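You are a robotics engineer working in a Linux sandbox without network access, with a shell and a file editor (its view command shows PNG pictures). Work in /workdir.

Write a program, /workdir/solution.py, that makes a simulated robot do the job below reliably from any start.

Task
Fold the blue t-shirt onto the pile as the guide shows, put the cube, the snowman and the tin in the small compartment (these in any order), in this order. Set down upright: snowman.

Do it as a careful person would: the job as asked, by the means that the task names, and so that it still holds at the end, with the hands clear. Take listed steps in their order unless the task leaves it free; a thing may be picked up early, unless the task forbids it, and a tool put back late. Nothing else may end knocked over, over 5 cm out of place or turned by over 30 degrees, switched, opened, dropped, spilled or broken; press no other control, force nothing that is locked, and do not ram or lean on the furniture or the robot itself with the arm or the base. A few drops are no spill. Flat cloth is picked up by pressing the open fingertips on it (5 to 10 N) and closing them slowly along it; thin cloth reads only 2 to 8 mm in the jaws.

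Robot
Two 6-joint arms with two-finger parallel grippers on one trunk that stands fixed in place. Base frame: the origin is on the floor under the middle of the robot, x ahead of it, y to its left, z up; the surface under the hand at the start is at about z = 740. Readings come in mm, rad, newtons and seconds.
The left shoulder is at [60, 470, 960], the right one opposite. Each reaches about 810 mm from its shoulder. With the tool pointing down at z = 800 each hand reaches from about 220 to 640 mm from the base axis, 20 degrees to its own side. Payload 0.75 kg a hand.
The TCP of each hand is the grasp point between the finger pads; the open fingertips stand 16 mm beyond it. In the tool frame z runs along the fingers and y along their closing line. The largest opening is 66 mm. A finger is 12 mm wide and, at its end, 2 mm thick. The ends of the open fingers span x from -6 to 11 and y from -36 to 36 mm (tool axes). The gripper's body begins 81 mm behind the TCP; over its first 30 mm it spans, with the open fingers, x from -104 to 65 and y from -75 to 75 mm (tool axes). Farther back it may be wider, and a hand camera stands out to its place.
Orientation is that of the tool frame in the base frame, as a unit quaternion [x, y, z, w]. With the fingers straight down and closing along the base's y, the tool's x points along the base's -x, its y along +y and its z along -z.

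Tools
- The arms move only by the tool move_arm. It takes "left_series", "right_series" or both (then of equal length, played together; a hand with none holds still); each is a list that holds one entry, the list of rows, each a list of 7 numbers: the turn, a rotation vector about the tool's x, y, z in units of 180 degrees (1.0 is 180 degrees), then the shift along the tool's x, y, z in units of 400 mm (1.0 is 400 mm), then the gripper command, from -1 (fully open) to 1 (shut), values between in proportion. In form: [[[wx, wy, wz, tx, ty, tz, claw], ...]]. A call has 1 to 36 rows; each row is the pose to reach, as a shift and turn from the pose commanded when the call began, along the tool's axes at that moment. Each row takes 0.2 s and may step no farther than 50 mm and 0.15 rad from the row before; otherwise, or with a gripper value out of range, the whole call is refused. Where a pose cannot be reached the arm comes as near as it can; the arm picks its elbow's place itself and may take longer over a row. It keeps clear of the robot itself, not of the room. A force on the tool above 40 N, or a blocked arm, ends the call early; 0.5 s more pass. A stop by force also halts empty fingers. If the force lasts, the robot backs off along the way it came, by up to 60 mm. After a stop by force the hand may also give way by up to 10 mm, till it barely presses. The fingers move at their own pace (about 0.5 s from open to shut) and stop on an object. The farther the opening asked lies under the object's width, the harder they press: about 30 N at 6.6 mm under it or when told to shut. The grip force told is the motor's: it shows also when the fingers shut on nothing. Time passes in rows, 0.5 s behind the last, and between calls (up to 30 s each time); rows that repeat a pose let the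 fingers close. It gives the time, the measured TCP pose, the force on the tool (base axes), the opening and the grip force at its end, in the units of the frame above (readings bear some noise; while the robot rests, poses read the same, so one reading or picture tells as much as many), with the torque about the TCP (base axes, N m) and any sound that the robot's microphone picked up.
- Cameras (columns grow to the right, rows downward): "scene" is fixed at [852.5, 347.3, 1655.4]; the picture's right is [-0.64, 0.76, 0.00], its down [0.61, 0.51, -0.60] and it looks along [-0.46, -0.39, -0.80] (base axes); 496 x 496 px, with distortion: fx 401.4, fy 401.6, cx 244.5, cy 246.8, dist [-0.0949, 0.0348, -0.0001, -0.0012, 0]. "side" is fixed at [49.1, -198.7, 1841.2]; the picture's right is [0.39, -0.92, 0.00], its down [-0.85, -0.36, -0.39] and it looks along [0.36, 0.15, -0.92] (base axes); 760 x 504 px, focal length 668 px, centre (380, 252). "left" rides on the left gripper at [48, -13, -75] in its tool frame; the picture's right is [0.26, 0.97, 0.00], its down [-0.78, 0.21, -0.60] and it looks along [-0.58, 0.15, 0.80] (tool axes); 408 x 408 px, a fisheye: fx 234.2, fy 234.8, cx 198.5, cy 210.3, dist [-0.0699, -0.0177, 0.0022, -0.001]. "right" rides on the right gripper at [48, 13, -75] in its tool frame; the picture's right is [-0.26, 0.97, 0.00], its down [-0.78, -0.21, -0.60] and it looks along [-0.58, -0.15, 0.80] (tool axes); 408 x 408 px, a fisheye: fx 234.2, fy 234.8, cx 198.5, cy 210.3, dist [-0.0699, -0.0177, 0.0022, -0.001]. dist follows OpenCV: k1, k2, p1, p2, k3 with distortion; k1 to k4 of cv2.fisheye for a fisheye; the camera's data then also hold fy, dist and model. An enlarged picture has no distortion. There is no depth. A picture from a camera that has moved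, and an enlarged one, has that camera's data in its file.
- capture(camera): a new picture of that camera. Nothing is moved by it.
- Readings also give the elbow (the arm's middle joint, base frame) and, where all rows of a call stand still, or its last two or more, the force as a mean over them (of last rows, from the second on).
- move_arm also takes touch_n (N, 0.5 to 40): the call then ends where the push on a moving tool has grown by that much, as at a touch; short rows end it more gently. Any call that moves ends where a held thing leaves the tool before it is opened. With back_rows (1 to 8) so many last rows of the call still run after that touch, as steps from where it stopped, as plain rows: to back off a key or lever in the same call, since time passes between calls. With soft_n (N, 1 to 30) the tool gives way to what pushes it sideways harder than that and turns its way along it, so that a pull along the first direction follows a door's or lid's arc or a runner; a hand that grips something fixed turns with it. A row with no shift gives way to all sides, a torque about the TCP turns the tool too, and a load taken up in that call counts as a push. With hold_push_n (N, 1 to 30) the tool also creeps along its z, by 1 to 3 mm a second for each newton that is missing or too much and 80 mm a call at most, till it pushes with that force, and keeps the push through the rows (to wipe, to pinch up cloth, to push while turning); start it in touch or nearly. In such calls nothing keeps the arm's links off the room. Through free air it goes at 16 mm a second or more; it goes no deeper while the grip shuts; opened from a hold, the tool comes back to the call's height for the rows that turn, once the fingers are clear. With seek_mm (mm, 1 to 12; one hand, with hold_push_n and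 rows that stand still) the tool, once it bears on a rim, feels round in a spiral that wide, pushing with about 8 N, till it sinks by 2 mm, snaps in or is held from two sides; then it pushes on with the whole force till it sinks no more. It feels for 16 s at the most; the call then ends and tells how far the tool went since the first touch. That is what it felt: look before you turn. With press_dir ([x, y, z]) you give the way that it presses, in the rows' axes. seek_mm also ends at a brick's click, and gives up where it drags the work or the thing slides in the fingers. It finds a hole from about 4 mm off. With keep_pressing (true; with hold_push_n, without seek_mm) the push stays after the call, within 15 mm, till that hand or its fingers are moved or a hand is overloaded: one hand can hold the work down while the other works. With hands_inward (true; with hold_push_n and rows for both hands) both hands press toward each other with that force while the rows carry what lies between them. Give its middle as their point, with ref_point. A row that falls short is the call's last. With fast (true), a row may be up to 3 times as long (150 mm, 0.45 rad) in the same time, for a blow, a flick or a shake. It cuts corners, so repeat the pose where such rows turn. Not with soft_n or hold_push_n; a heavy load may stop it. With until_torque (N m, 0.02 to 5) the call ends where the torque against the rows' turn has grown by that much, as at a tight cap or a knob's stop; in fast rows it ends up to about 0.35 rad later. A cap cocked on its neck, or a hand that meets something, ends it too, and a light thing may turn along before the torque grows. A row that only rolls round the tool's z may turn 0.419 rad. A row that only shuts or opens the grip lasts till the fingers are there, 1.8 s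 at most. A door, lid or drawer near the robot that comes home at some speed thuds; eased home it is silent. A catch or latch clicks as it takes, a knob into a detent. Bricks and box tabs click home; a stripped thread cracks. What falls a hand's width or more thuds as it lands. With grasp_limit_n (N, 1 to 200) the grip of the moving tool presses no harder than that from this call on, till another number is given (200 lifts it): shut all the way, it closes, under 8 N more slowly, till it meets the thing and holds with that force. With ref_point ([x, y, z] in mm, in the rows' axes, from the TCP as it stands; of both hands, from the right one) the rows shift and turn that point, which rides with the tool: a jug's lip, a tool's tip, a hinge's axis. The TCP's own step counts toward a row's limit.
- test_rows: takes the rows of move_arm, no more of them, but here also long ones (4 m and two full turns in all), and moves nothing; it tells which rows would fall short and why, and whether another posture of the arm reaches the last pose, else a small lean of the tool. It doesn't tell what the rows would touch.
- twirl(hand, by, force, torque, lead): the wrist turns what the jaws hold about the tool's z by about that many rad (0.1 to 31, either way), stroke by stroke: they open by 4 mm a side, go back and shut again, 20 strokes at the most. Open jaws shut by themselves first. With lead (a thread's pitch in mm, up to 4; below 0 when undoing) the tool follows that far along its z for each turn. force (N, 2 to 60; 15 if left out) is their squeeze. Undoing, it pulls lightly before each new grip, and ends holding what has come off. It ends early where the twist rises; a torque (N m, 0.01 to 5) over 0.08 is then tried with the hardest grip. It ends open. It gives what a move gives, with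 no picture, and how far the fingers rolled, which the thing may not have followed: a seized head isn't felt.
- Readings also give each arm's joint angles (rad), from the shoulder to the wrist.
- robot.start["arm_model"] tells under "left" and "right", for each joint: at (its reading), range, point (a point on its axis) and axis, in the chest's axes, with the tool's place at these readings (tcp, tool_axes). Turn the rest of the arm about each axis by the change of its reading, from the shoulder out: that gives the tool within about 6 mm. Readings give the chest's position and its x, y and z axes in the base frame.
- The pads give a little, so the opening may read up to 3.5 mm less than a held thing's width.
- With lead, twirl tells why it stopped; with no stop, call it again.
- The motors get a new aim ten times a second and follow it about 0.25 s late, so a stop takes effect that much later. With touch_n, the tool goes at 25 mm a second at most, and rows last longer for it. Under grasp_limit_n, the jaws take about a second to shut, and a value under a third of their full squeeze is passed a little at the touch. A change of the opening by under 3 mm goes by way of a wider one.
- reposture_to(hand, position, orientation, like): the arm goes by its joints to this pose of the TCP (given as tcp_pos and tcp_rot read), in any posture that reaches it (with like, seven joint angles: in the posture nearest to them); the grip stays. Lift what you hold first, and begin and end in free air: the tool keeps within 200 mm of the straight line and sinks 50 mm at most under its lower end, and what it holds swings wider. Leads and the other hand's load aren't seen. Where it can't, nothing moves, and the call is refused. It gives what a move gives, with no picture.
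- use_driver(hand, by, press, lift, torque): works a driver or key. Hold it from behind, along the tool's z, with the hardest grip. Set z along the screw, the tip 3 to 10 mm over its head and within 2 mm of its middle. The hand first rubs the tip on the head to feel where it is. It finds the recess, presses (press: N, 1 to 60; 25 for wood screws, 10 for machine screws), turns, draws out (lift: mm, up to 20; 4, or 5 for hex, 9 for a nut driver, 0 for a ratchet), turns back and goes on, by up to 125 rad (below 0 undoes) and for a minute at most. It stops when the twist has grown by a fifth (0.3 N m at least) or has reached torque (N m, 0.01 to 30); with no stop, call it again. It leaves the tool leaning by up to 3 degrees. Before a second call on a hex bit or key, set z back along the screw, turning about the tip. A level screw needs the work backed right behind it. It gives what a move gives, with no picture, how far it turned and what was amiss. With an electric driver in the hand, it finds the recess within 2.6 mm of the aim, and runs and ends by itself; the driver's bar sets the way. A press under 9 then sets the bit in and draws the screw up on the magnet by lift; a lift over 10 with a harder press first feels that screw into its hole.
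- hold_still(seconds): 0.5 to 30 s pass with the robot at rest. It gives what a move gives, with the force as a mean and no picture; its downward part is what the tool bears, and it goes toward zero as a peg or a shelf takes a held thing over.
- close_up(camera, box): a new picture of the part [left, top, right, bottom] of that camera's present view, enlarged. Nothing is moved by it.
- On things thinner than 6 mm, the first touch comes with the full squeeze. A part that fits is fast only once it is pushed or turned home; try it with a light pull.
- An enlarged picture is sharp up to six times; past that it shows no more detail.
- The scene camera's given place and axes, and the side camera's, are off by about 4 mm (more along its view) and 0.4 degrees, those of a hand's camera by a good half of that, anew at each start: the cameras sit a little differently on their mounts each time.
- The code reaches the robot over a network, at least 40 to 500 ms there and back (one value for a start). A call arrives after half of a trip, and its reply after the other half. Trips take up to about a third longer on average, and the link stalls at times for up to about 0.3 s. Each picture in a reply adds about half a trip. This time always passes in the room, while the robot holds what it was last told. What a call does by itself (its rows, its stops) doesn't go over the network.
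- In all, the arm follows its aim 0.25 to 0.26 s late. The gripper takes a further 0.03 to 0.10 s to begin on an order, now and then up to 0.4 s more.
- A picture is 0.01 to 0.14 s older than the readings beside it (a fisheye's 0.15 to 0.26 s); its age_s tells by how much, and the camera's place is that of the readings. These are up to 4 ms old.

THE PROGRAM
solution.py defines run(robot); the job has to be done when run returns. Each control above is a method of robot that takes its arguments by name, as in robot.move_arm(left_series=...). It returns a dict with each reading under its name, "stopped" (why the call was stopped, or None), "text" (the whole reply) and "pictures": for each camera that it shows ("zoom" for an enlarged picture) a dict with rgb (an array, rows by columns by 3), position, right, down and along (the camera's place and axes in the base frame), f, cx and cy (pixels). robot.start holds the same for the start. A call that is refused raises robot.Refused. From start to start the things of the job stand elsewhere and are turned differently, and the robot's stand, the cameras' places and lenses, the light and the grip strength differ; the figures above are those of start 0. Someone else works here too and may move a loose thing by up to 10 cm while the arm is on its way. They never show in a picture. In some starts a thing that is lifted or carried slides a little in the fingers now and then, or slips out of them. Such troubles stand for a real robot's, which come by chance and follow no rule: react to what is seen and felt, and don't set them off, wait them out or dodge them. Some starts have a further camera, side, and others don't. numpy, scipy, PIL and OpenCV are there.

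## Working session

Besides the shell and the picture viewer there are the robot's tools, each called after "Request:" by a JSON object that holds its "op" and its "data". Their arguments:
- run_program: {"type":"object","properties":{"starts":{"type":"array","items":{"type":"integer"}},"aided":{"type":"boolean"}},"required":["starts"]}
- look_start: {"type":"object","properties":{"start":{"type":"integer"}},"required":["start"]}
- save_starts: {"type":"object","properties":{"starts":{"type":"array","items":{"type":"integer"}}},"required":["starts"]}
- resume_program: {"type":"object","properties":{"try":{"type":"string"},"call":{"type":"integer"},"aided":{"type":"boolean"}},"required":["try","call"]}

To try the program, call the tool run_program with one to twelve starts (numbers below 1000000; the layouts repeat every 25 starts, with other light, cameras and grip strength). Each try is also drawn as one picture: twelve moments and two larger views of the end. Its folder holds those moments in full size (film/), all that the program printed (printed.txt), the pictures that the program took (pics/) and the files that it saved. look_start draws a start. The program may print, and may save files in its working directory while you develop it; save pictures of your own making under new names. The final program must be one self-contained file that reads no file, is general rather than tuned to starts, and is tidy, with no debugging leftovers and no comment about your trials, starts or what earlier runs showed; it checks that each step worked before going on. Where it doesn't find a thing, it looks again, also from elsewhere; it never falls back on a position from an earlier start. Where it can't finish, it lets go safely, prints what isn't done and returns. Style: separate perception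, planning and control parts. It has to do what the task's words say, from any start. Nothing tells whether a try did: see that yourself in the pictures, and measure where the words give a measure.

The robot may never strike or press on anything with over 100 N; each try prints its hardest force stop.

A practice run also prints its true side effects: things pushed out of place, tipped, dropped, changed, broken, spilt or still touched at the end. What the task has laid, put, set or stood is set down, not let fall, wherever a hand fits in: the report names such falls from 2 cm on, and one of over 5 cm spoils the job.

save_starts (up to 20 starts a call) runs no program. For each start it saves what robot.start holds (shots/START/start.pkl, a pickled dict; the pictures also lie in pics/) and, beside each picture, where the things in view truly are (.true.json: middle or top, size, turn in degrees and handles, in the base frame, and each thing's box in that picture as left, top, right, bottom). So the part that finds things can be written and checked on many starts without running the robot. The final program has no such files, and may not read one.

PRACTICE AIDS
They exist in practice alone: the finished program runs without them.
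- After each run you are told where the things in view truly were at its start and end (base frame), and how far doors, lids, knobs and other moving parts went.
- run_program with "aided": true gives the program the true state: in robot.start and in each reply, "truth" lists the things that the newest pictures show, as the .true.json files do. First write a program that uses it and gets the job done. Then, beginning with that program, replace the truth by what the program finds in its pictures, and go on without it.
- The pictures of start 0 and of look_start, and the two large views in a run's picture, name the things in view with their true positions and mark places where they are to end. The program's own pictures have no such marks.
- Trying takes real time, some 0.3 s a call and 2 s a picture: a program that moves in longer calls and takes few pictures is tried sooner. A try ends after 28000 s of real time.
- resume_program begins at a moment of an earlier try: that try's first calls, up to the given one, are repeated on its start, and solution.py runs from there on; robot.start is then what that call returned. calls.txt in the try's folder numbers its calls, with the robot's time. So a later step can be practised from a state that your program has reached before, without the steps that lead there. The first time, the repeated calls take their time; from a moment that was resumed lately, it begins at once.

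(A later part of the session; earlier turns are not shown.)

View /workdir/runs/032_start173/film.png

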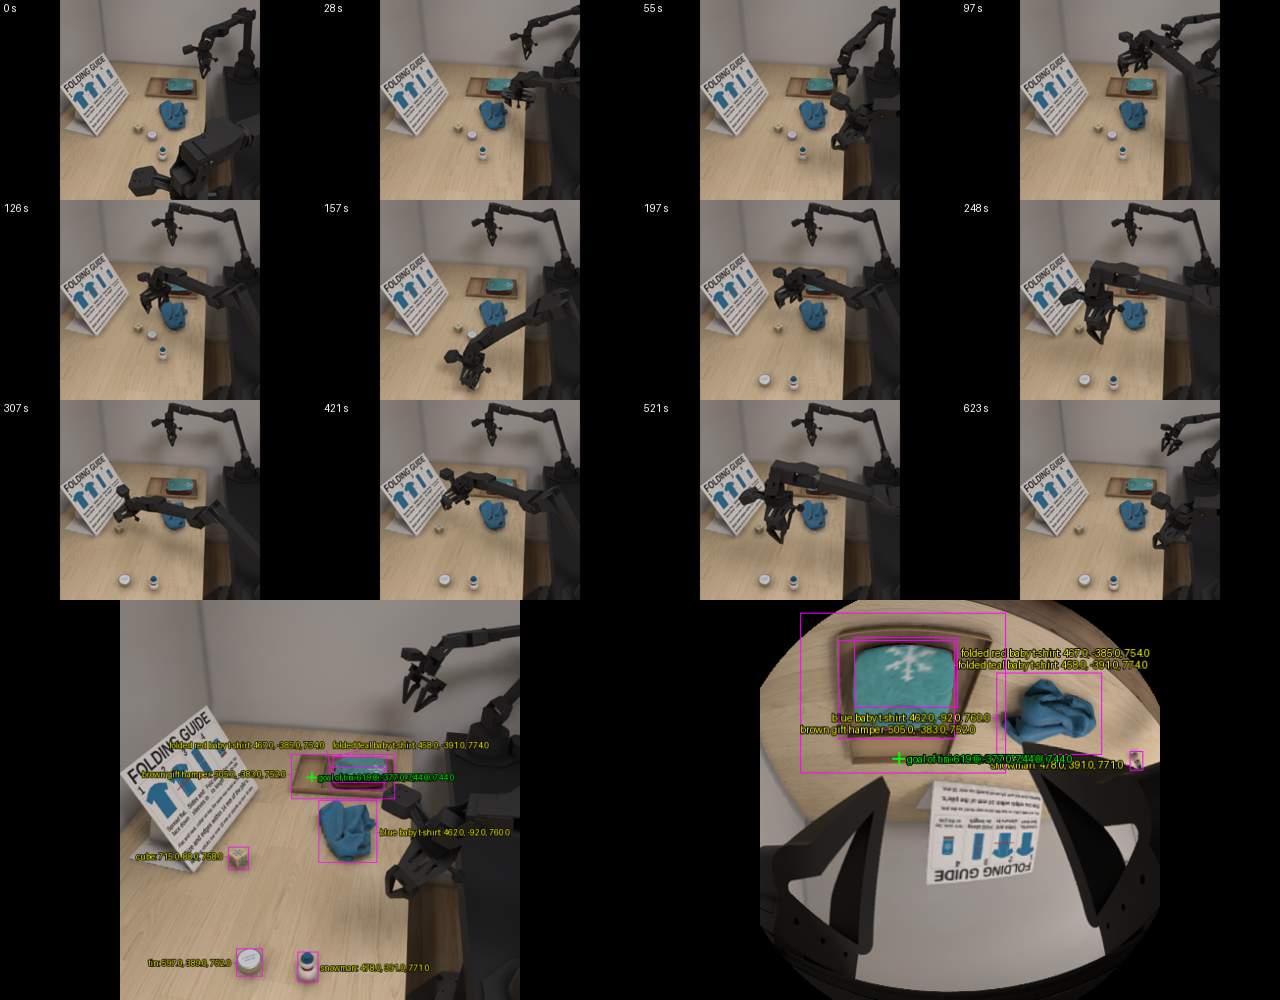

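View /workdir/runs/032_start162/film.png

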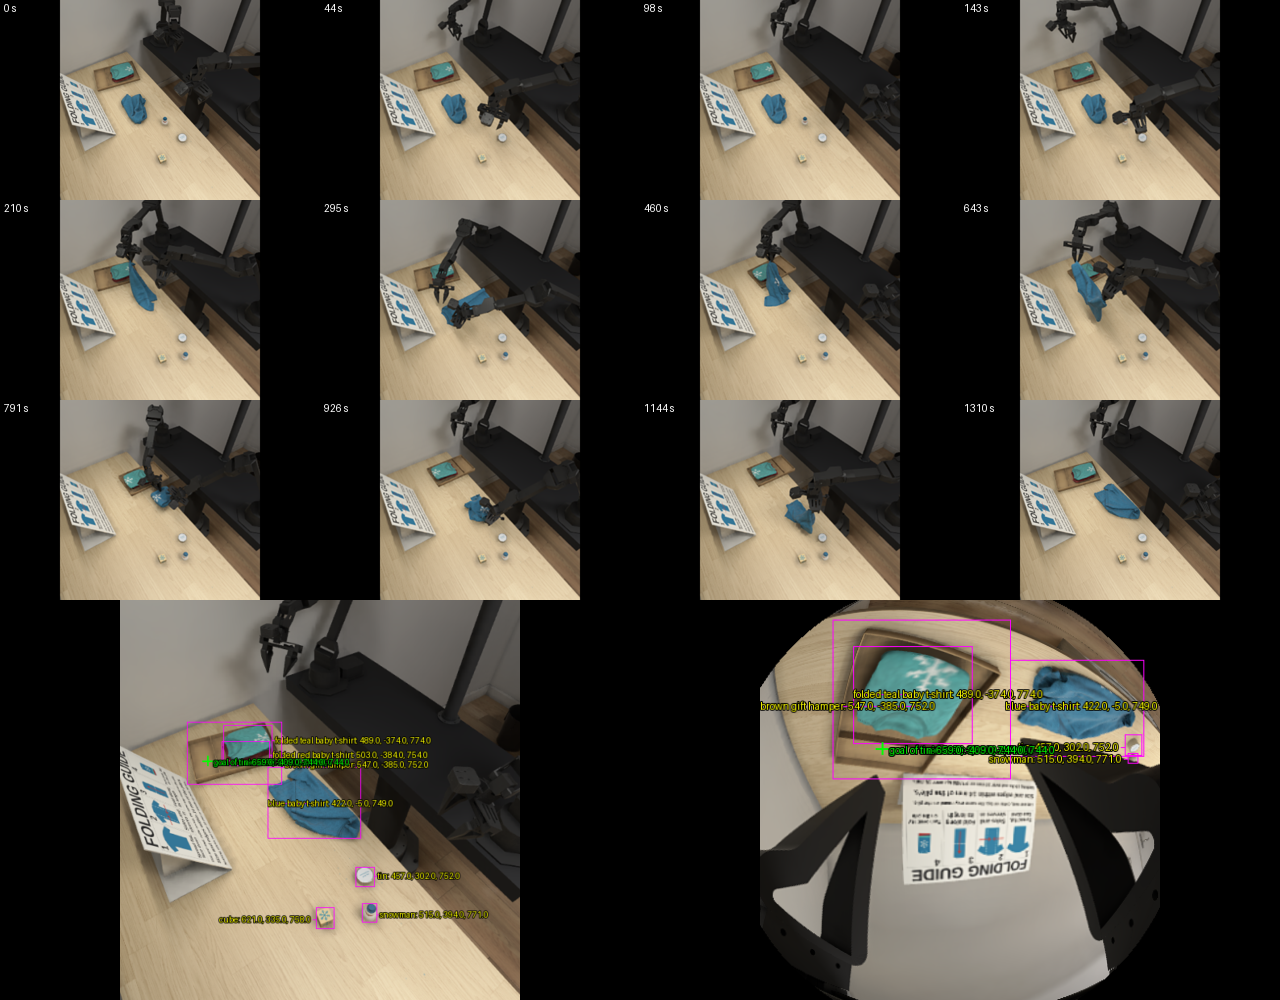

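```bash
cd /workdir && cat src/h_job.py
```

```text
# ======================================================================================================================
# The job
# ======================================================================================================================

class Job:
    """The steps of the job, each followed by a look at what it has done."""

    WORK_LEFT, WORK_RIGHT = 290.0, -245.0
    FLAT = ((326, 3800), (324, 3000), (322, 1500))  # least length and sleeve area; less is asked as the rounds go on
    TOLERANCES = (16, 19, 22, 22, 22)  # for the shirt on the pile, at each try
    PATIENCE = 1200.0  # seconds after which spreading the shirt is given up
    TIME_TO_MEND, TIME_TO_BETTER = 400.0, 1800.0  # seconds that must be left to refold a faulty or passable shirt

    def __init__(self, rig):
        self.rig, self.sight = rig, None
        self.home, self.faults, self.loaded = None, None, []
        self.leader, self.missed_corners = "left", 0

    @property
    def time_left(self):
        return self.PATIENCE - self.rig.clock

    def survey(self):
        map_table(self.rig)
        for hand in HANDS:
            calibrate(self.rig, hand)
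            stand_by(self.rig, hand)
        self.sight = Sight(self.rig)
        self.sight.see_shirt()
        self.sight.see_hamper((self.sight.middle[0] + 30, -380.0, None))
        self.sight.search(KINDS)

    def attempt(self, step, *arguments, tries=3):
        """Tries a step again, with free hands, as long as it runs into trouble."""
        for left in range(tries - 1, -1, -1):
            try:
                return step(*arguments)
            except SETBACKS:
                self.free_hands()
                if not left:
                    raise

    def free_hands(self):
        """Lets go of everything and lifts the hands. Cloth that hangs from them is first drawn out on the table."""
        arms = self.rig.arms
        holding = [hand for hand, arm in arms.items() if arm.least_gap == CLOTH_GAP and arm.position[2] > TABLE + 30]
        with contextlib.suppress(*SETBACKS):
            release(self.rig, [hand for hand in HANDS if hand not in holding])
            if holding:
                self.lay_down(holding)
        with contextlib.suppress(*SETBACKS):
            release(self.rig, holding)

    def lay_down(self, hands):
        if len(hands) == 1:
            stand_by(self.rig, OTHER[hands[0]])
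            places = [(0, -70, 980), (-10, 20, 830), (-20, 130, 760)]
        else:
            places = [(30, 110, 900), (-70, 110, 765)]
        self.rig.glide(**{hand: [(at(self.sight.middle + (x, SIDE[hand] * y), z), -SIDE[hand] * 55)
                                 for x, y, z in places] for hand in hands})

    # Making room

    def clear_table(self):
        """Moves the small things and the hamper aside, as far as they are where the shirt is to be spread."""
        sight, shoulder = self.sight, self.rig.arms["left"].chain.shoulder[:2]
        for kind in sorted(KINDS, key=lambda kind: norm(sight.things[kind].xy - shoulder)):
            self.attempt(self.park, kind, tries=4)
        self.attempt(self.make_hamper_room)

    def park(self, kind):
        if self.see_standing(kind).xy[1] > self.WORK_LEFT:
            return
        spots, thing = self.free_spots(kind), self.see_standing(kind)
        self.move_thing(kind, Transfer(self.rig.arms["left"].chain, thing, spots, self.sight.obstacles(kind)))

    def free_spots(self, kind):
        sight = self.sight
        grid = Grid((sight.edge + 6, 680), (280, 660), 2.0)
        pictures = look_down(self.rig, np.array([sight.middle[0], 460.0]), 240, 420, ("left",))[0]
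        spots = parking_spots(self.rig.arms["left"].chain, sight.things[kind], table_top(*grid.view(pictures, TABLE)),
                              grid, sight.obstacles(kind), sight.edge + 55)
        if not spots:
            raise Trouble(f"there is no free place for the {kind.name}")
        return spots

    def see_standing(self, kind):
        """Finds a thing and, if it has fallen over, stands it up. It may first have to be laid another way round."""
        thing = self.sight.see_thing(kind)
        for _ in range(5):
            if not thing.fallen:
                return thing
            task = self.rig.arms["left"].chain, thing, self.free_spots(kind), self.sight.obstacles(kind)
            plan = Transfer(*task, min(thing.kind.tilt, Transfer.MOST_PITCH - Transfer.LEAST_PITCH))
            self.move_thing(kind, plan if plan.cost < 100 else Transfer(*task))
            thing = self.sight.things[kind]
        raise Trouble(f"the {kind.name} does not come to stand")

    def move_thing(self, kind, plan):
        pick_up(self.rig, plan, self.sight.still_there)
        set_down(self.rig, plan)
        plan.thing.xy, plan.thing.floor = plan.goal[:2], plan.goal[2]
        thing = self.sight.see_closely([kind], plan.goal[:2], plan.goal[2])
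        if not thing or thing.fallen and not plan.thing.fallen:
            raise Trouble(f"the {kind.name} does not stand where it was set down")

    def make_hamper_room(self):
        hamper = self.sight.see_hamper()
        intrusion = hamper.world(*Hamper.rim(20.0)[0].T)[:, 1].max() - self.WORK_RIGHT
        if intrusion > 0:
            self.move_hamper([(max(hamper.origin[0], 425.0), hamper.origin[1] - intrusion - 25, hamper.angle)])

    def move_hamper(self, poses):
        """Slides the hamper on from where it was just seen, and checks that it got there."""
        hamper = self.sight.hamper
        self.home = self.home or (*hamper.origin, hamper.angle)
        slide_hamper(self.rig, hamper, poses)
        hamper = self.sight.see_hamper(poses[-1])
        if norm(hamper.origin - poses[-1][:2]) > 20 or abs(wrap(hamper.angle - poses[-1][2])) > 10:
            raise Trouble("the hamper did not follow the hand")

    def turn_hamper(self, goal, lane):
        """Takes the hamper to a pose; it is turned round on the way, with its middle no farther left than `lane`."""
        hamper = self.sight.see_hamper()
        angle, poses = hamper.angle, [goal]
        if abs(angle - goal[2]) > 45:
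            place = max(405.0, self.sight.edge + 150), min(hamper.origin[1], goal[1], lane)
            poses = [(*place, angle), (*place, goal[2]), (goal[0], place[1], goal[2]), goal]
        self.move_hamper(poses)

    # Spreading the shirt

    def spread(self):
        """Works the shirt till it lies flat, face down, with its hem toward the robot."""
        tried = []
        while True:
            shirt = self.sight.see_shirt()
            hem = len(shirt.points) > SPREAD_AREA and shirt.square_end((222, 278), range(360))
            sleeves = min(len(shirt.sleeve(side)) for side in (1, -1)) if hem else 0
            least_length, least_sleeve = self.FLAT[min(len(tried) // 5, 2)]
            flat = hem and shirt.length > least_length and sleeves > least_sleeve
            if flat and abs(wrap(shirt.frame.angle)) < 15 and not shirt.print_shows:
                return shirt
            if self.time_left < 0:
                raise Trouble("the t-shirt does not come to lie flat")
            halved = sleeves > 700 and abs(wrap(shirt.frame.angle)) > 140
            name, step, grips = self.way_to_spread(shirt, halved, flat, tried)
            tried.append(name)
            try:
                step(grips)
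            except SETBACKS:
                self.free_hands()

    def way_to_spread(self, shirt, halved, flat, tried):
        """The most promising way that the hands can reach. Ways that lead round in a circle are left out."""
        ways = self.known_ways(shirt, halved, flat, tried)
        ways = [way for way in ways if way[2] and tried[-2:] != [way[0]] * 2]
        hand, hamper = OTHER[self.leader], self.sight.hamper
        name, tips = "corner", tip_grips(shirt, hand, hamper)
        if tried[-2:] == [name] * 2:
            name, tips = "apex", sorted(tips, key=lambda grip: -grip.point[0])
        tips = tips[2::-1] if self.missed_corners % 4 > 1 else tips[:3]
        for way in ways + [(name, self.lay_by_corner, {hand: grip}) for grip in tips]:
            if orient_grips(self.rig.arms, way[2], self.rig.guide) < 250:
                return way
        choices = [{hand: grip} for hand in HANDS for grip in tip_grips(shirt, hand, hamper)]
        return "far corner", self.hand_over, min(choices, key=lambda c: orient_grips(self.rig.arms, c, self.rig.guide))

    def known_ways(self, shirt, halved, flat, tried):
        """The ways that start from a part of the shirt that shows, each as a name, a step and its grips.

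        A shirt is halved when it lies with its hem away from the robot and its shoulders folded over or under.
        """
        ways, last = [], tried[-1] if tried else ""
        if halved and (shirt.print_area > MOST_OF_PRINT or tried[-4:] == ["folded shoulders", "cuff"] * 2):
            ways += [("hem", self.lay_by_corner, {hand: grip}) for hand, grip in far_hem_grips(shirt)]
        if len(tried) < 4 or set(tried[-4:]) - {"folded shoulders", "shoulders", "sleeves"}:
            if halved:
                ways.append(("folded shoulders", self.lay_by_shoulders, folded_shoulder_grips(shirt)))
            if len(shirt.points) > SPREAD_AREA and not shirt.print_shows:
                ways.append(("shoulders", self.lay_by_shoulders, open_shoulder_grips(shirt)))
                if "shoulders" not in last:
                    ways.append(("sleeves", self.lay_by_sleeves, sleeve_grips(shirt)))
        cuffs, hems = side_grips(shirt, halved or last == "folded shoulders" and not flat, self.sight.hamper)
        for name, grips in (("cuff", cuffs), ("hem", hems)):
            ways += [(name, self.lay_by_corner, {hand: grip}) for hand, grip in grips]
        for name, grips in (("far hem", hems), ("far cuff", cuffs)):
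            ways += [(name, self.hand_over, {OTHER[hand]: grip}) for hand, grip in grips]
        return ways

    def take_corner(self, grips):
        """One hand takes a corner of the shirt while the other stands by. Gives that hand."""
        hand, = grips
        stand_by(self.rig, OTHER[hand])
        self.missed_corners += 1
        pinch(self.rig, grips, 45, 2)
        self.missed_corners = 0
        return hand

    def drag(self, hand, way):
        """Lifts a corner and takes it through places and yaws, given as for the right hand, with x from `near` on."""
        arm, mirror = self.rig.arms[hand], -SIDE[hand]
        way = [((self.sight.near + x, mirror * y, z), mirror * yaw) for x, y, z, yaw in way]
        self.rig.glide(**{hand: [(arm.position + 90 * UP, yaw_of(arm.rotation))] + way})

    def hand_over(self, grips):
        """One hand drags a corner across the table and lays it down, and the other goes on with that corner."""
        hand = self.take_corner(grips)
        self.drag(hand, [(150, -170, 1130, 40), (130, -190, 1020, 40), (90, -20, 860, 55), (80, 100, 752, 60)])
        place = self.rig.arms[hand].position[:2] - (0, SIDE[hand] * 25)
        let_go(self.rig, {hand: 80 * UP})
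        shirt = self.sight.see_shirt()
        corner = min((tip for tip, _ in shirt.tips()), key=lambda tip: norm(tip - place))
        self.lay_by_corner({OTHER[hand]: hanging_grip(shirt, corner)})

    def drag_out(self, hand, twist):
        """A hand hangs the shirt and drags it to its own side, so that the other sleeve trails. Gives that end."""
        stand_by(self.rig, OTHER[hand])
        way = [(150, 0, 1050, 50), (130, 130, 1190, 60), (130, 170, 1080, 60), (150, 50, 1030, 55),
               (150, -230, 950, 35)]
        self.drag(hand, np.add(way, (0, 0, 0, twist)))
        centre = np.array([self.sight.near + 150, -SIDE[hand] * 40])
        return Shirt(Grid.around(centre, 170), look_down(self.rig, centre, 170, 330, (OTHER[hand],)))

    def lay_by_corner(self, grips):
        """One hand drags the shirt out by a corner, and the other takes the end that trails."""
        hand = self.take_corner(grips)
        for twist in (0, -50):
            shirt = self.drag_out(hand, twist)
            corner, is_cuff = trailing_corner(shirt, -SIDE[hand])
            if is_cuff:
                break
        self.leader = hand
        self.lay_by_sleeves({OTHER[hand]: corner_grip(shirt, corner)}, twist)

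    def lay_by_sleeves(self, grips, twist=0.0):
        """Hangs the shirt by both sleeves and lays it toward the robot. The shoulders come to lie over the body."""
        rig, near = self.rig, self.sight.near
        pinch(rig, grips, tries=2)
        span, ways = min(norm(rig.arms["left"].position - rig.arms["right"].position) + 30, 290), {}
        for hand, arm in rig.arms.items():
            rise, yaw = (60, 60) if hand in grips else (40, 60 + twist)
            ways[hand] = [(arm.position + rise * UP, yaw_of(arm.rotation)),
                          ((near + 270, SIDE[hand] * span / 2, 1040), -SIDE[hand] * yaw)]
        rig.glide(lean=15, **ways)
        span = stretch(rig, 430)
        rig.glide(lean=15, **abreast(rig, [(near + 320, 0, 990), (near + 180, 0, 830), (near + 50, 0, 756)], span))
        let_go(rig, {hand: np.array([0, SIDE[hand] * 15, 60]) for hand in HANDS}, 35)

    def lay_by_shoulders(self, grips):
        """Hangs the shirt by its shoulders and lays it away from the robot, hem first."""
        rig, near = self.rig, self.sight.near
        pinch(rig, grips, tries=2)
        span = np.clip(norm(rig.arms["left"].position - rig.arms["right"].position), 225, 265)
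        rig.glide(**{hand: [(arm.position + 50 * UP, yaw_of(arm.rotation))]
                     + [((near + x, SIDE[hand] * span / 2, z), -SIDE[hand] * 72) for x, z in ((100, 1000), (5, 1100))]
                     for hand, arm in rig.arms.items()})
        span = stretch(rig, 315, 6)
        stations = [(near - 25, 0, 1060), (near + 60, 0, 1000), (near + 190, 0, 830), (near + 280, 0, 750)]
        rig.glide(**abreast(rig, stations, span))
        lay_off(rig, {hand: direction(0) for hand in HANDS}, 28)

    # Folding it

    def see_in_frame(self, shirt):
        """Looks at the shirt again, in the frame that it had when it lay flat."""
        now = self.sight.see_shirt()
        now.set_frame(shirt.frame)
        now.width = shirt.width
        return now

    def fold_side(self, shirt, hand, line):
        """Folds the side next to a hand in, by its cuff and, if that does not follow, by the corner of its hem."""
        side = SIDE[hand]
        for _ in range(5):
            if len(shirt.sleeve(side)) > 300:
                grip, plan = cuff_grip(shirt, side), cuff_fold_steps
            elif (side * shirt.v[shirt.u < 70]).max() > line + 20:
                grip, plan = hem_grip(shirt, side), hem_fold_steps
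            else:
                return shirt
            self.fold_in(shirt, hand, grip, plan, line)
            shirt = self.see_in_frame(shirt)
        raise Trouble("a side of the t-shirt does not stay folded in")

    def fold_in(self, shirt, hand, grip, plan, line):
        try:
            pinch(self.rig, {hand: grip}, tries=2)
            take_over(self.rig, {hand: plan(self.rig.arms[hand], shirt, grip, SIDE[hand], line)})
            lay_off(self.rig, {hand: -SIDE[hand] * shirt.frame.across}, 32)
        except SETBACKS:
            self.free_hands()

    def fold(self):
        """Spreads the shirt, folds its sides in and then its length. Gives the packet and where its hem's sides are."""
        shirt = self.fold_side(self.spread(), "left", FOLD_LINE)
        shirt = self.fold_side(shirt, "right", matching_fold_line(shirt, SIDE["left"]))
        hem = self.fold_length(shirt)
        return self.see_packet(shirt.frame), hem

    def fold_length(self, shirt):
        for _ in range(3):
            if not 120 < shirt.centre_on_sides(15, 280) < 180 or shirt.u.max() < 300:
                break
            shirt.length = shirt.u.max()
            grips, hem = collar_grips(shirt), shirt.frame.world(32, shirt.across(32))
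            try:
                pinch(self.rig, grips, tries=2)
                take_over(self.rig, length_fold_steps(self.rig.arms, shirt, grips))
                lay_off(self.rig, {hand: -shirt.frame.along for hand in HANDS}, 36)
                return hem
            except SETBACKS:
                self.free_hands()
                shirt = self.see_in_frame(shirt)
                if shirt.u.max() < 230:
                    return hem
        raise Trouble("the t-shirt does not lie folded to the pile's size")

    def see_packet(self, frame):
        packet = self.sight.see_shirt(TABLE + 10)
        packet.set_frame(frame)
        packet.centre_on_sides(packet.u.min() + 25, packet.u.max() - 45)
        if not (150 < np.ptp(packet.u) < 205 and 135 < np.ptp(packet.v) < 195):
            raise Trouble("the t-shirt does not lie folded to the pile's size")
        return packet

    # Laying it on the pile

    def stack(self, tolerance):
        """Folds the shirt, brings the hamper beside it, lays the shirt on the pile and tells if it lies well there."""
        sight = self.sight
        self.clear_table()
        self.attempt(self.take_back)
        packet, hem = self.fold()
        right_edge = packet.points[:, 1].min()
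        self.attempt(self.turn_hamper, (max(372.0, sight.edge + 50), right_edge - 145, 180.0), right_edge - 215)
        self.attempt(self.carry, packet.frame, hem, sight.measure_pile(), tries=2)
        self.attempt(self.pat, tries=2)
        sight.see_hamper()
        shirt = sight.stacked_shirt()
        if shirt is None:
            raise Trouble("the t-shirt did not come to lie on the pile")
        self.faults = shirt.faults(sight.pile, self.TOLERANCES[-1])
        return not shirt.faults(sight.pile, tolerance)

    def carry(self, frame, hem, pile):
        rig, sight = self.rig, self.sight
        carry = Carry(self.see_packet(frame), hem, sight.edge)
        pinch(rig, carry.grips, 40, 2)
        thin = {hand: grip.deeper() for hand, grip in carry.grips.items() if rig.arms[hand].gap < Carry.BOTH_HALVES}
        if thin:
            draw_out(rig, {hand: -grip.inward for hand, grip in thin.items()}, 30, 18)
            pinch(rig, thin, 40, 2)
            carry.grips.update(thin)
        take_over(rig, carry.steps(rig.arms, pile))
        sight.stacked, sight.shirt = True, None
        draw_out(rig, {hand: -SIDE[hand] * pile.across for hand in HANDS}, 46, 0.85 * carry.opening)

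    def pat(self):
        stand_by(self.rig, "left")
        first, *steps = pat_steps(self.rig.arms["right"], self.sight.pile)
        self.rig.travel(right=first)
        self.rig.move(right=steps)

    def take_back(self):
        """If the shirt is on the pile, the right hand lifts it off and lays it on the table."""
        rig, sight = self.rig, self.sight
        self.faults, shirt = None, sight.stacked_shirt()
        if shirt is None:
            return
        grip = take_back_grip(shirt, sight.pile)
        pinch(rig, dict(right=grip), 45, 2)
        yaw, goal = yaw_of(grip.rotation), sight.middle + (0, 80)
        rig.glide(right=[(at(grip.point, 940), yaw), (at(grip.point + (0, 60), 1090), yaw), (at(goal, 1070), 50),
                         (at(goal - (40, 110), 790), 40)])
        let_go(rig, dict(right=80 * UP))
        sight.stacked, self.leader = False, "left"
        sight.see_hamper()
        if sight.stacked_shirt():
            raise Trouble("the t-shirt does not come off the pile")

    # Filling the small compartment

    def load(self, kind):
        sight = self.sight
        spot = compartment_spot(sight.see_hamper(), kind)
        thing = self.see_standing(kind)
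        self.move_thing(kind, Transfer(self.rig.arms["left"].chain, thing, [spot], sight.obstacles(kind)))
        self.loaded.append(kind)

    def check_compartment(self, hand):
        """Keeps as loaded the things that this hand's camera sees standing in the small compartment."""
        sight = self.sight
        for kind in list(self.loaded):
            thing = sight.see_closely([kind], compartment_spot(sight.hamper, kind)[0][:2], Hamper.FLOOR, hand)
            if not thing or thing.fallen or not sight.hamper.in_compartment(thing.xy):
                self.loaded.remove(kind)

    def fill(self):
        self.attempt(self.turn_hamper, (max(425.0, self.sight.edge + 165), 0.0, 180.0), 0.0, tries=4)
        for _ in range(2):
            for kind in KINDS:
                if kind not in self.loaded:
                    self.attempt(self.load, kind, tries=4)
            self.check_compartment("left")
            if len(self.loaded) == len(KINDS):
                return

    # All of it

    def do(self):
        self.attempt(self.survey, tries=2)
        for tolerance in self.TOLERANCES:
            try:
                neat = self.stack(tolerance)
                if neat or self.time_left < (self.TIME_TO_MEND if self.faults else self.TIME_TO_BETTER):
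                    break
            except SETBACKS:
                self.free_hands()
        if self.faults is None:
            raise Trouble("the t-shirt could not be folded onto the pile")
        self.fill()

    def tidy_up(self):
        """Slides the hamper back to where it stood, and takes the hands away."""
        self.free_hands()
        if self.home is not None:
            self.attempt(self.turn_hamper, self.home, -250.0, tries=4)
            self.home = None
            self.check_compartment("right")
        for hand in HANDS:
            stand_by(self.rig, hand)

    def left_undone(self):
        shirt = ["it is not on the pile"] if self.faults is None else self.faults
        return ([f"the t-shirt: {fault}" for fault in shirt]
                + [f"the {kind.name} is not seen in the small compartment" for kind in KINDS if kind not in self.loaded]
                + ["the hamper is not back in its place"] * (self.home is not None))


def run(robot):
    job = Job(Rig(robot))
    for part in (job.do, job.tidy_up):
        try:
            part()
        except SETBACKS as trouble:
            print(f"Stopped: {trouble}")
    print("\n".join(f"Not done: {item}" for item in job.left_undone()) or "Done.")
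```

View /tmp/piles.png

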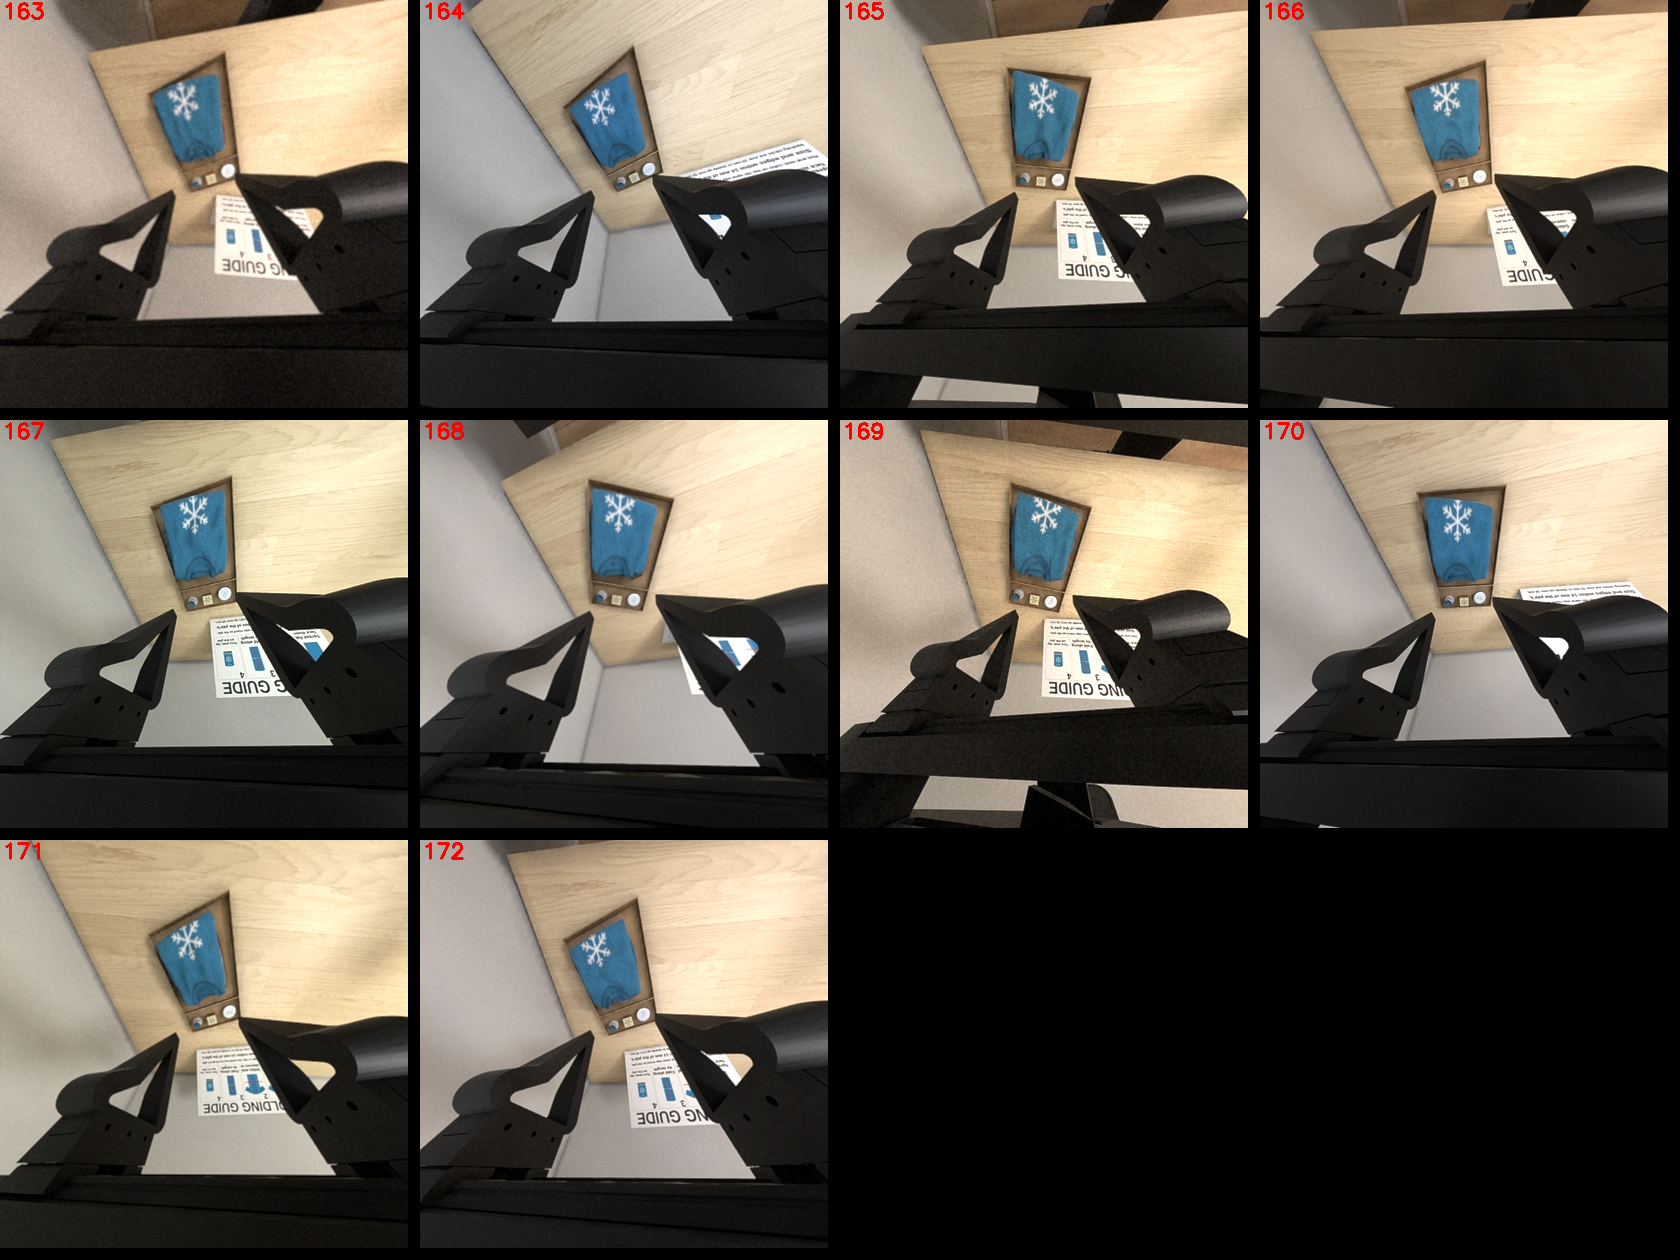

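```bash
cd /workdir && ls src dev | head -120; sed -n 95,260p runs/032_start173/calls.txt | cut -c1-170
```

```text
dev:
dbg.py
drags.py
dry19.py
dry19b.py
dry21.py
dry22.py
e1.py
e12.py
e13.py
e14.py
e15.py
e2.py
e22.py
e3.py
e4.py
e5.py
e6.py
e7.py
e8.py
ed.py
exp.json
fake.py
fake2.py
fit1.py
fit2.py
fit3.py
heap.py
last.py
lib0.py
mont.py
overview.py
p18.py
q18.py
r16.py
reg0.py
reg1.py
sheet.py
shirts.py
stereo.py
sum.sh
t1.py
u15.py
v1.py
v10.py
v11.py
v12.py
v13.py
v14.py
v15.py
v16.py
v17.py
v18.py
v2.py
v20.py
v21.py
v22.py
v23.py
v24.py
v25.py
v26.py
v27.py
v3.py
v30.py
v31.py
v32.py
v33.py
v4.py
v40.py
v41.py
v42.py
v43.py
v5.py
v50.py
v51.py
v52.py
v53.py
v54.py
v55.py
v56.py
v6.py
v7.py
v8.py
v9.py
x_common.py
y_common.py
z_body.py
z_cal.py
z_fall.py
z_hem.py
z_smooth.py

src:
a_geometry.py
b_calib.py
c_cloth.py
d_things.py
e_plan0.py
e_plan1.py
f_control.py
f_hands.py
g_setup.py
g_sight.py
h_job.py
95 126.7 s close_up
96 132.6 s move_arm
97 133.6 s hold_still
98 133.7 s close_up
99 136.0 s move_arm
100 137.1 s hold_still
101 137.1 s close_up
102 139.9 s move_arm
103 141.0 s hold_still
104 141.0 s close_up
105 143.4 s move_arm
106 144.5 s hold_still
107 144.5 s close_up
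108 148.0 s move_arm
109 149.3 s move_arm
110 149.4 s close_up
111 150.8 s move_arm
112 152.9 s move_arm
113 155.4 s move_arm
114 156.8 s move_arm
115 159.6 s move_arm
116 161.1 s move_arm
117 162.3 s move_arm
118 163.3 s hold_still
119 163.4 s close_up
120 165.9 s move_arm
121 166.9 s hold_still
122 167.0 s close_up
123 169.8 s move_arm
124 170.8 s hold_still
125 170.9 s close_up
126 173.5 s move_arm
127 174.5 s hold_still
128 174.6 s close_up
129 176.4 s move_arm
130 177.8 s move_arm
131 177.8 s close_up
132 179.2 s move_arm
133 181.2 s move_arm
134 185.4 s move_arm
135 186.7 s move_arm
136 189.7 s move_arm
137 191.2 s move_arm
138 192.4 s move_arm
139 193.4 s hold_still
140 193.5 s close_up
141 195.7 s move_arm
142 196.8 s hold_still
143 196.8 s close_up
144 199.8 s move_arm
145 200.9 s hold_still
146 200.9 s close_up
147 203.8 s move_arm
148 204.8 s hold_still
149 204.8 s close_up
150 207.0 s move_arm
151 208.4 s move_arm
152 208.4 s close_up
153 210.5 s move_arm
154 212.1 s move_arm
155 213.2 s hold_still
156 213.2 s close_up
157 215.2 s move_arm
158 216.3 s hold_still
159 216.3 s close_up
160 216.4 s close_up
161 216.5 s close_up
162 216.5 s close_up
163 222.7 s move_arm
164 223.7 s hold_still
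165 223.7 s close_up
166 227.1 s move_arm
167 228.1 s hold_still
168 228.2 s close_up
169 231.0 s move_arm
170 232.0 s hold_still
171 232.1 s close_up
172 234.8 s move_arm
173 236.1 s move_arm
174 236.2 s close_up
175 237.2 s move_arm
176 237.9 s move_arm
177 239.0 s hold_still
178 240.7 s move_arm
179 242.1 s move_arm
180 242.9 s reposture_to
181 243.9 s hold_still
182 244.0 s close_up
183 246.8 s move_arm
184 247.8 s hold_still
185 247.9 s close_up
186 250.9 s move_arm
187 251.9 s hold_still
188 252.0 s close_up
189 254.4 s move_arm
190 255.8 s move_arm
191 256.6 s move_arm
192 257.3 s move_arm
193 258.4 s hold_still
194 261.0 s move_arm
195 262.3 s move_arm
196 263.1 s reposture_to
197 264.2 s hold_still
198 264.2 s close_up
199 267.1 s move_arm
200 268.1 s hold_still
201 268.2 s close_up
202 271.0 s move_arm
203 272.0 s hold_still
204 272.1 s close_up
205 274.3 s move_arm
206 275.7 s move_arm
207 276.4 s move_arm
208 277.4 s move_arm
209 278.4 s hold_still
210 280.6 s move_arm
211 283.0 s move_arm
212 283.8 s reposture_to
213 284.8 s hold_still
214 284.9 s close_up
215 286.7 s move_arm
216 287.8 s hold_still
217 287.8 s close_up
218 289.8 s move_arm
219 290.9 s hold_still
220 290.9 s close_up
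221 293.9 s move_arm
222 295.0 s hold_still
223 295.0 s close_up
224 297.8 s move_arm
225 298.9 s hold_still
226 298.9 s close_up
227 301.3 s move_arm
228 302.7 s move_arm
229 303.4 s move_arm
230 304.2 s move_arm
231 305.2 s hold_still
232 307.0 s move_arm
233 308.4 s move_arm
234 309.1 s reposture_to
235 310.2 s hold_still
236 310.2 s close_up
237 313.1 s move_arm
238 314.1 s hold_still
239 314.1 s close_up
240 317.2 s move_arm
241 318.2 s hold_still
242 318.2 s close_up
243 320.5 s move_arm
244 321.8 s move_arm
245 322.6 s move_arm
246 323.4 s move_arm
247 324.5 s hold_still
248 326.7 s move_arm
249 328.1 s move_arm
250 328.8 s reposture_to
251 329.9 s hold_still
252 329.9 s close_up
253 332.8 s move_arm
254 333.8 s hold_still
255 333.9 s close_up
256 336.7 s move_arm
257 337.7 s hold_still
258 337.8 s close_up
259 340.0 s move_arm
260 341.4 s move_arm
```

```bash
cd /workdir && grep -n "class Transfer" -A150 solution.py | head -260; grep -n "^def pick_up" -A110 solution.py
```

```text
1445:class Transfer:
1446-    """How a hand takes a thing and sets it down at one of several spots, leaning alike at both so it stays upright.
1447-
1448-    A spot is a point on the floor there with the yaws that the hand may have. With `swing` the hand comes from over
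1449-    the head of a fallen thing and turns it up by so many degrees on the way.
1450-    """
1451-
1452-    PAST_WAIST, LEAST_PITCH, MOST_PITCH = 8.0, -42, 54
1453-
1454-    def __init__(self, chain, thing, spots, obstacles, swing=0):
1455-        self.chain, self.thing, self.obstacles, self.swing = chain, thing, obstacles, swing
1456-        self.opening, self.release = min(OPEN, thing.kind.width + 26), thing.kind.width + 9
1457-        yaws, plans = np.add(thing.angle, [180] if swing else thing.kind.yaws), []
1458-        for pitch in range(max(self.LEAST_PITCH + swing, 0), self.MOST_PITCH + 1, 5):
1459-            take = min((self.pose(thing.waist, yaw, pitch, self.opening) for yaw in yaws), key=lambda pose: pose[0])
1460-            puts = [self.pose(spot + thing.kind.waist * UP, yaw, pitch - swing, self.release, self.errand(spot))
1461-                    for spot, choice in spots for yaw in choice]
1462-            put = min(puts, key=lambda pose: pose[0])
1463-            plans.append((take[0] + put[0] + 0.6 * pitch, take[1:], put[1:]))
1464-        self.cost, self.take, self.put = min(plans, key=lambda plan: plan[0])
1465-        self.goal = self.put[0] - self.PAST_WAIST * self.put[1][:, 2] - thing.kind.waist * UP
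1466-
1467-    def errand(self, spot):
1468-        climb = self.obstacles.highest_between(self.thing.xy, spot, 60) - TABLE
1469-        return 0.02 * norm(spot[:2] - self.thing.xy) + 0.2 * climb
1470-
1471-    def pose(self, waist, yaw, pitch, opening, cost=0.0):
1472-        """The cost, the position and the rotation for holding a thing's waist."""
1473-        rotation = tool(yaw, pitch)
1474-        position = waist + self.PAST_WAIST * rotation[:, 2]
1475-        strain = self.chain.strain(np.array([position, position + 70 * UP]), np.array([rotation[:, 2]] * 2)).max()
1476-        roll = abs(wrap(yaw - bearing(self.chain, position)))
1477-        cost += 20 * max(strain + 3, 0) + 0.06 * roll + 3 * max(0, roll - 120)
1478-        if cost < 400:
1479-            cost += 4 * max(9 - self.obstacles.hand_room(self.chain, position, rotation, opening), 0)
1480-        return cost, position, rotation
1481-
1482-    def carry_steps(self):
1483-        """Low over the table and whatever lies between."""
1484-        (start, first), (end, last) = self.take, self.put
1485-        rise = self.obstacles.highest_between(start, end, 60) + 14 - self.thing.floor
1486-        toward = [bearing(self.chain, position) for position in (start, end)]
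1487-        yaws = [angle + wrap(yaw_of(rotation) - angle) for angle, rotation in zip(toward, (first, last))]
1488-        steps = []
1489-        for share in np.linspace(0, 1, 9):
1490-            position = at(start + share * (end - start), start[2] + rise)
1491-            rotation = turn(np.radians(share * (yaws[1] - yaws[0])) * UP) @ first
1492-            rotation = rotation @ turn([0, np.radians(share * self.swing), 0])
1493-            steps.append(Step(position, eased(self.chain, position, rotation), speed=140))
1494-        return steps
1495-
1496-
1497-def parking_spots(chain, thing, bare, grid, obstacles, least_x):
1498-    """Spots on bare wood at the left, out of the way of the folding. A fallen thing is laid across the arm's way."""
1499-    free = grow(bare, -40 / grid.pitch)
1500-    twists, most_x = ((-90, 90), 515) if thing.fallen else ((-45, 0, 45), 601)
1501-    points = table_points((max(least_x, 290), most_x), (355, 571), 30)
1502-    return [(point, [bearing(chain, point) + twist for twist in twists]) for point in points
1503-            if grid.value(free, point) and obstacles.room(point[None] + 12 * UP, np.zeros(1)) > 19
1504-            and (np.linalg.norm(obstacles.posts[:, :2] - point[:2], axis=1) > 100).all()
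1505-            and obstacles.guide.room(point[None], np.zeros(1)) > 80]
1506-
1507-
1508-def compartment_spot(hamper, kind):
1509-    """The things stand in a row along the small compartment; the fingers close along that row."""
1510-    u, v = {TIN: (0, 62), CUBE: (6, -2), SNOWMAN: (2, -64)}[kind]
1511-    return at(hamper.world(Hamper.COMPARTMENT + u, v), Hamper.FLOOR), [hamper.angle, hamper.angle + 180]
1512-
1513-
1514-# ======================================================================================================================
1515-# Control
1516-# ======================================================================================================================
1517-
1518-class Halted(Trouble):
1519-    """A move that ended early."""
1520-
1521-
1522-class Arm:
1523-    """Turns true poses of one hand into commands, making up for the sag and the friction of its soft joints."""
1524-
1525-    FRICTION = np.radians([0.17, 0.74, 0.58, 0.08, 0.15, 0.46])
1526-    COMPLIANCE = np.array([2.5, 2.0, 4.5, 40.0, 25.0, 40.0]) * 1e-3
1527-    DROOP = np.radians([0.0, 0.2, -0.4, 0.0, 0.0, 0.0])
1528-    REVERSAL = np.radians(0.15)
1529-
1530-    def __init__(self, name, start):
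1531-        self.name = name
1532-        self.chain = Chain(start["arm_model"][name], np.array(start["chest position"]))
1533-        self.read(start)
1534-        self.calibration = Calibration(self.chain, self.q, Picture(start["pictures"][name]))
1535-        self.opening, self.least_gap, self.synced = self.gap, None, False
1536-        self.restart()
1537-
1538-    def read(self, reply):
1539-        self.q = np.array(reply[self.name + "_joint angles"])[Chain.JOINTS]
1540-        self.gap = reply[self.name + "_opening"]
1541-
1542-    def sag(self, q):
1543-        return self.DROOP + self.COMPLIANCE * self.chain.weight_torques(q)
1544-
1545-    def restart(self):
1546-        """Takes the present readings for the aim, when the last command is not known."""
1547-        self.aim_q, self.sliding, self.trim, self.press = self.q.copy(), np.zeros(6), np.zeros(6), 0.0
1548-        self.position, self.rotation = self.pose()
1549-        self.command = self.chain.forward(self.q - self.sag(self.q))[:2]
1550-
1551-    def pose(self):
1552-        return self.calibration.pose(self.q)
1553-
1554-    def aim(self, position, rotation, press):
1555-        """The command that takes the hand on to this pose."""
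1556-        q = self.calibration.readings(position, rotation, self.aim_q)
1557-        self.sliding = np.clip(self.sliding + (q - self.aim_q) / self.REVERSAL, -1, 1)
1558-        self.aim_q, self.position, self.rotation, self.press = q, position, rotation, press
1559-        lead = self.FRICTION * self.sliding - self.sag(q) + self.trim
1560-        if press:
1561-            lead -= self.COMPLIANCE * self.chain.jacobian(q)[2][2] * press / 1000
1562-        return self.chain.forward(q + lead)[:2]
1563-
1564-    def row(self, command, opening):
1565-        (tip, rot), (new_tip, new_rot) = self.command, command
1566-        shift = (new_tip - TIP * new_rot[:, 2] - tip + TIP * rot[:, 2]) @ rot
1567-        claw = np.clip(1 - 2 * opening / OPEN, -1, 1)
1568-        return [float(v) for v in (*turn_vector(rot.T @ new_rot) / np.pi, *shift / 400, claw)]
1569-
1570-
1571-class Rig:
1572-    """Both arms and the cameras."""
1573-
1574-    ROW_SHIFT, ROW_TURN, CALL_ROWS, SMALL_SHORTFALL = 49.0, 0.147, 36, 15.0
1575-
1576-    def __init__(self, robot):
1577-        self.robot = robot
1578-        self.arms = {hand: Arm(hand, robot.start) for hand in HANDS}
1579-        self.scene = Picture(robot.start["pictures"]["scene"])
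1580-        self.hand_cameras = {hand: Picture(robot.start["pictures"][hand]) for hand in HANDS}
1581-        self.table, self.wood, self.guide, self.clock = TableMap(self.scene), {}, None, 0.0
1582-
1583-    def call(self, control, **arguments):
1584-        """Uses one of the robot's controls, and keeps the arms' readings."""
1585-        try:
1586-            reply = getattr(self.robot, control)(**arguments)
1587-        except self.robot.Refused as refusal:
1588-            for arm in self.arms.values():
1589-                arm.restart()
1590-                arm.synced = False
1591-            raise Trouble(f"{control} was refused: {refusal}") from refusal
1592-        if control not in ("capture", "close_up"):
1593-            self.clock = reply["time_s"]
1594-            for arm in self.arms.values():
1595-                arm.read(reply)
1904:def pick_up(rig, plan, still_there):
1905-    """The left hand takes a small thing, if that has not been moved while the hand came."""
1906-    arm, (position, rotation), width = rig.arms["left"], plan.take, plan.thing.kind.width
1907-    near = position - 52 * rotation[:, 2]
1908-    high = at(near, TABLE + 125)
1909-    rig.travel(left=Step(high, eased(arm.chain, high, rotation), plan.opening))
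1910-    rig.move(left=Step(near, rotation, speed=120))
1911-    if not still_there(plan.thing):
1912-        raise Trouble(f"the {plan.thing.kind.name} is no longer in its place")
1913-    rig.trim("left")
1914-    rig.move(left=Step(position - 14 * rotation[:, 2], speed=70))
1915-    rig.trim("left")
1916-    rig.move(left=[Step(position, speed=70), Step(opening=width - 8, seconds=0.8), Step(seconds=0.2)])
1917-    arm.trim = np.zeros(6)
1918-    if not width - 5.5 < arm.gap < width + 3:
1919-        let_go(rig, dict(left=near - position + 30 * UP), plan.opening)
1920-        raise Trouble(f"the fingers missed the {plan.thing.kind.name}")
1921-    arm.least_gap = width - 6.5
1922-
1923-
1924-def set_down(rig, plan):
1925-    """The left hand carries its thing to the planned spot, lowers it onto the floor there and lets go.
1926-
1927-    If it is stopped on the way, it takes the thing back to where it stood.
1928-    """
1929-    arm, (position, rotation) = rig.arms["left"], plan.put
1930-    try:
1931-        rig.move(left=plan.carry_steps())
1932-    except Halted:
1933-        if arm.least_gap:
1934-            start, first = plan.take
1935-            rig.move(left=[Step(at(start, arm.position[2]), first, speed=140), Step(start, speed=40)])
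1936-        raise
1937-    rig.trim("left")
1938-    rig.move(left=[Step(position + 6 * UP, rotation, speed=70), Step(position - UP, speed=20), Step(seconds=0.2)])
1939-    arm.least_gap, arm.trim = None, np.zeros(6)
1940-    rig.move(left=[Step(opening=plan.release, seconds=0.8), Step(position - 55 * rotation[:, 2], speed=70)])
1941-    let_go(rig, dict(left=50 * UP), plan.release)
1942-
1943-
1944-# ======================================================================================================================
1945-# The job: getting to know the table and the arms
1946-# ======================================================================================================================
1947-
1948-def table_points(x_range, y_range, pitch):
1949-    return Grid(x_range, y_range, pitch).points(TABLE).reshape(-1, 3)
1950-
1951-
1952-def circle(centre, radius, z=TABLE):
1953-    return np.array([at(centre[:2] + radius * direction(angle), z) for angle in range(0, 360, 20)])
1954-
1955-
1956-def rest(rig, hand):
1957-    """Takes a hand out of the scene camera's view of the work."""
1958-    work = table_points((250, 700), (-550, 450), 40)
1959-    rig.swing(hand, *rest_pose(rig.arms[hand].chain, hand, rig.scene.position, work))
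1960-
1961-
1962-def map_table(rig):
1963-    for hand in HANDS:
1964-        rest(rig, hand)
1965-    pictures = rig.scene_pictures(table_points((180, 820), (-620, 680), 20), 110)
1966-    rig.table.add(pictures)
1967-    rig.learn_wood("scene", pictures)
1968-    return pictures
1969-
1970-
1971-def calibrate(rig, hand):
1972-    """Shows the hand's camera the table from varied poses, and learns from that how the arm's readings are off."""
1973-    arm = rig.arms[hand]
1974-    poses = calibration_poses(arm.chain, hand)
1975-    rig.swing(hand, poses[0][0] + 50 * UP, poses[0][1])
1976-    pictures = []
1977-    for position, rotation in poses:
1978-        rig.move(**{hand: Step(position, rotation)})
1979-        rig.wait()
1980-        first = len(arm.calibration.sightings) < 2
1981-        pictures.append(rig.hand_picture(hand))
1982-        sighting = rig.table.locate(pictures[-1], (35, 12, 4) if first else (10, 4))
1983-        if sighting:
1984-            arm.calibration.note(arm.q, *sighting)
1985-            rig.recalibrate()
1986-        if len(arm.calibration.sightings) >= 8:
1987-            break
1988-    rig.learn_wood(hand, pictures)
1989-    if len(arm.calibration.sightings) < 4:
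1990-        raise Trouble(f"the {hand} hand's camera does not find its place over the table")
1991-
1992-
1993-def hand_views(rig, hand, points, tiles=(1, 1)):
1994-    """Enlarged pictures from a hand at rest, in columns and rows, that cover these points as far as it sees them."""
1995-    whole = rig.hand_cameras[hand]
1996-    whole.position, whole.axes = rig.arms[hand].calibration.camera(rig.arms[hand].q)
1997-    size, overlap = np.array(whole.rgb.shape[1::-1]), 3 if tiles[1] == 1 else 16
1998-    pixels = np.clip(whole.project(points), 8, size - 8)
1999-    low, span = pixels.min(0), np.ptp(pixels, axis=0) / tiles
2000-    boxes = [np.r_[np.maximum(low + cell * span - overlap, 0), np.minimum(low + (cell + 1) * span + overlap, size)]
2001-             for cell in map(np.array, np.ndindex(*tiles))]
2002-    return [rig.hand_picture(hand, [int(v) for v in box]) for box in boxes]
2003-
2004-
2005-def look_down(rig, centre, radius, height=420.0, hands=HANDS, tiles=(1, 1)):
2006-    """Empty hands look down at a part of the table. Gives each one's pictures."""
2007-    closest = 170 if len(hands) > 1 else 0
2008-    poses = {hand: view_pose(rig.arms[hand].chain, centre, height, closest, rig.guide) for hand in hands}
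2009-    for hand, arm in rig.arms.items():
2010-        if hand not in hands and arm.least_gap is None and SIDE[hand] * arm.position[1] < 300:
2011-            stand_by(rig, hand)
2012-    rig.travel(**{hand: Step(*pose, OPEN) for hand, pose in poses.items()})
2013-    for hand in hands:
2014-        if not rig.arms[hand].synced:
```

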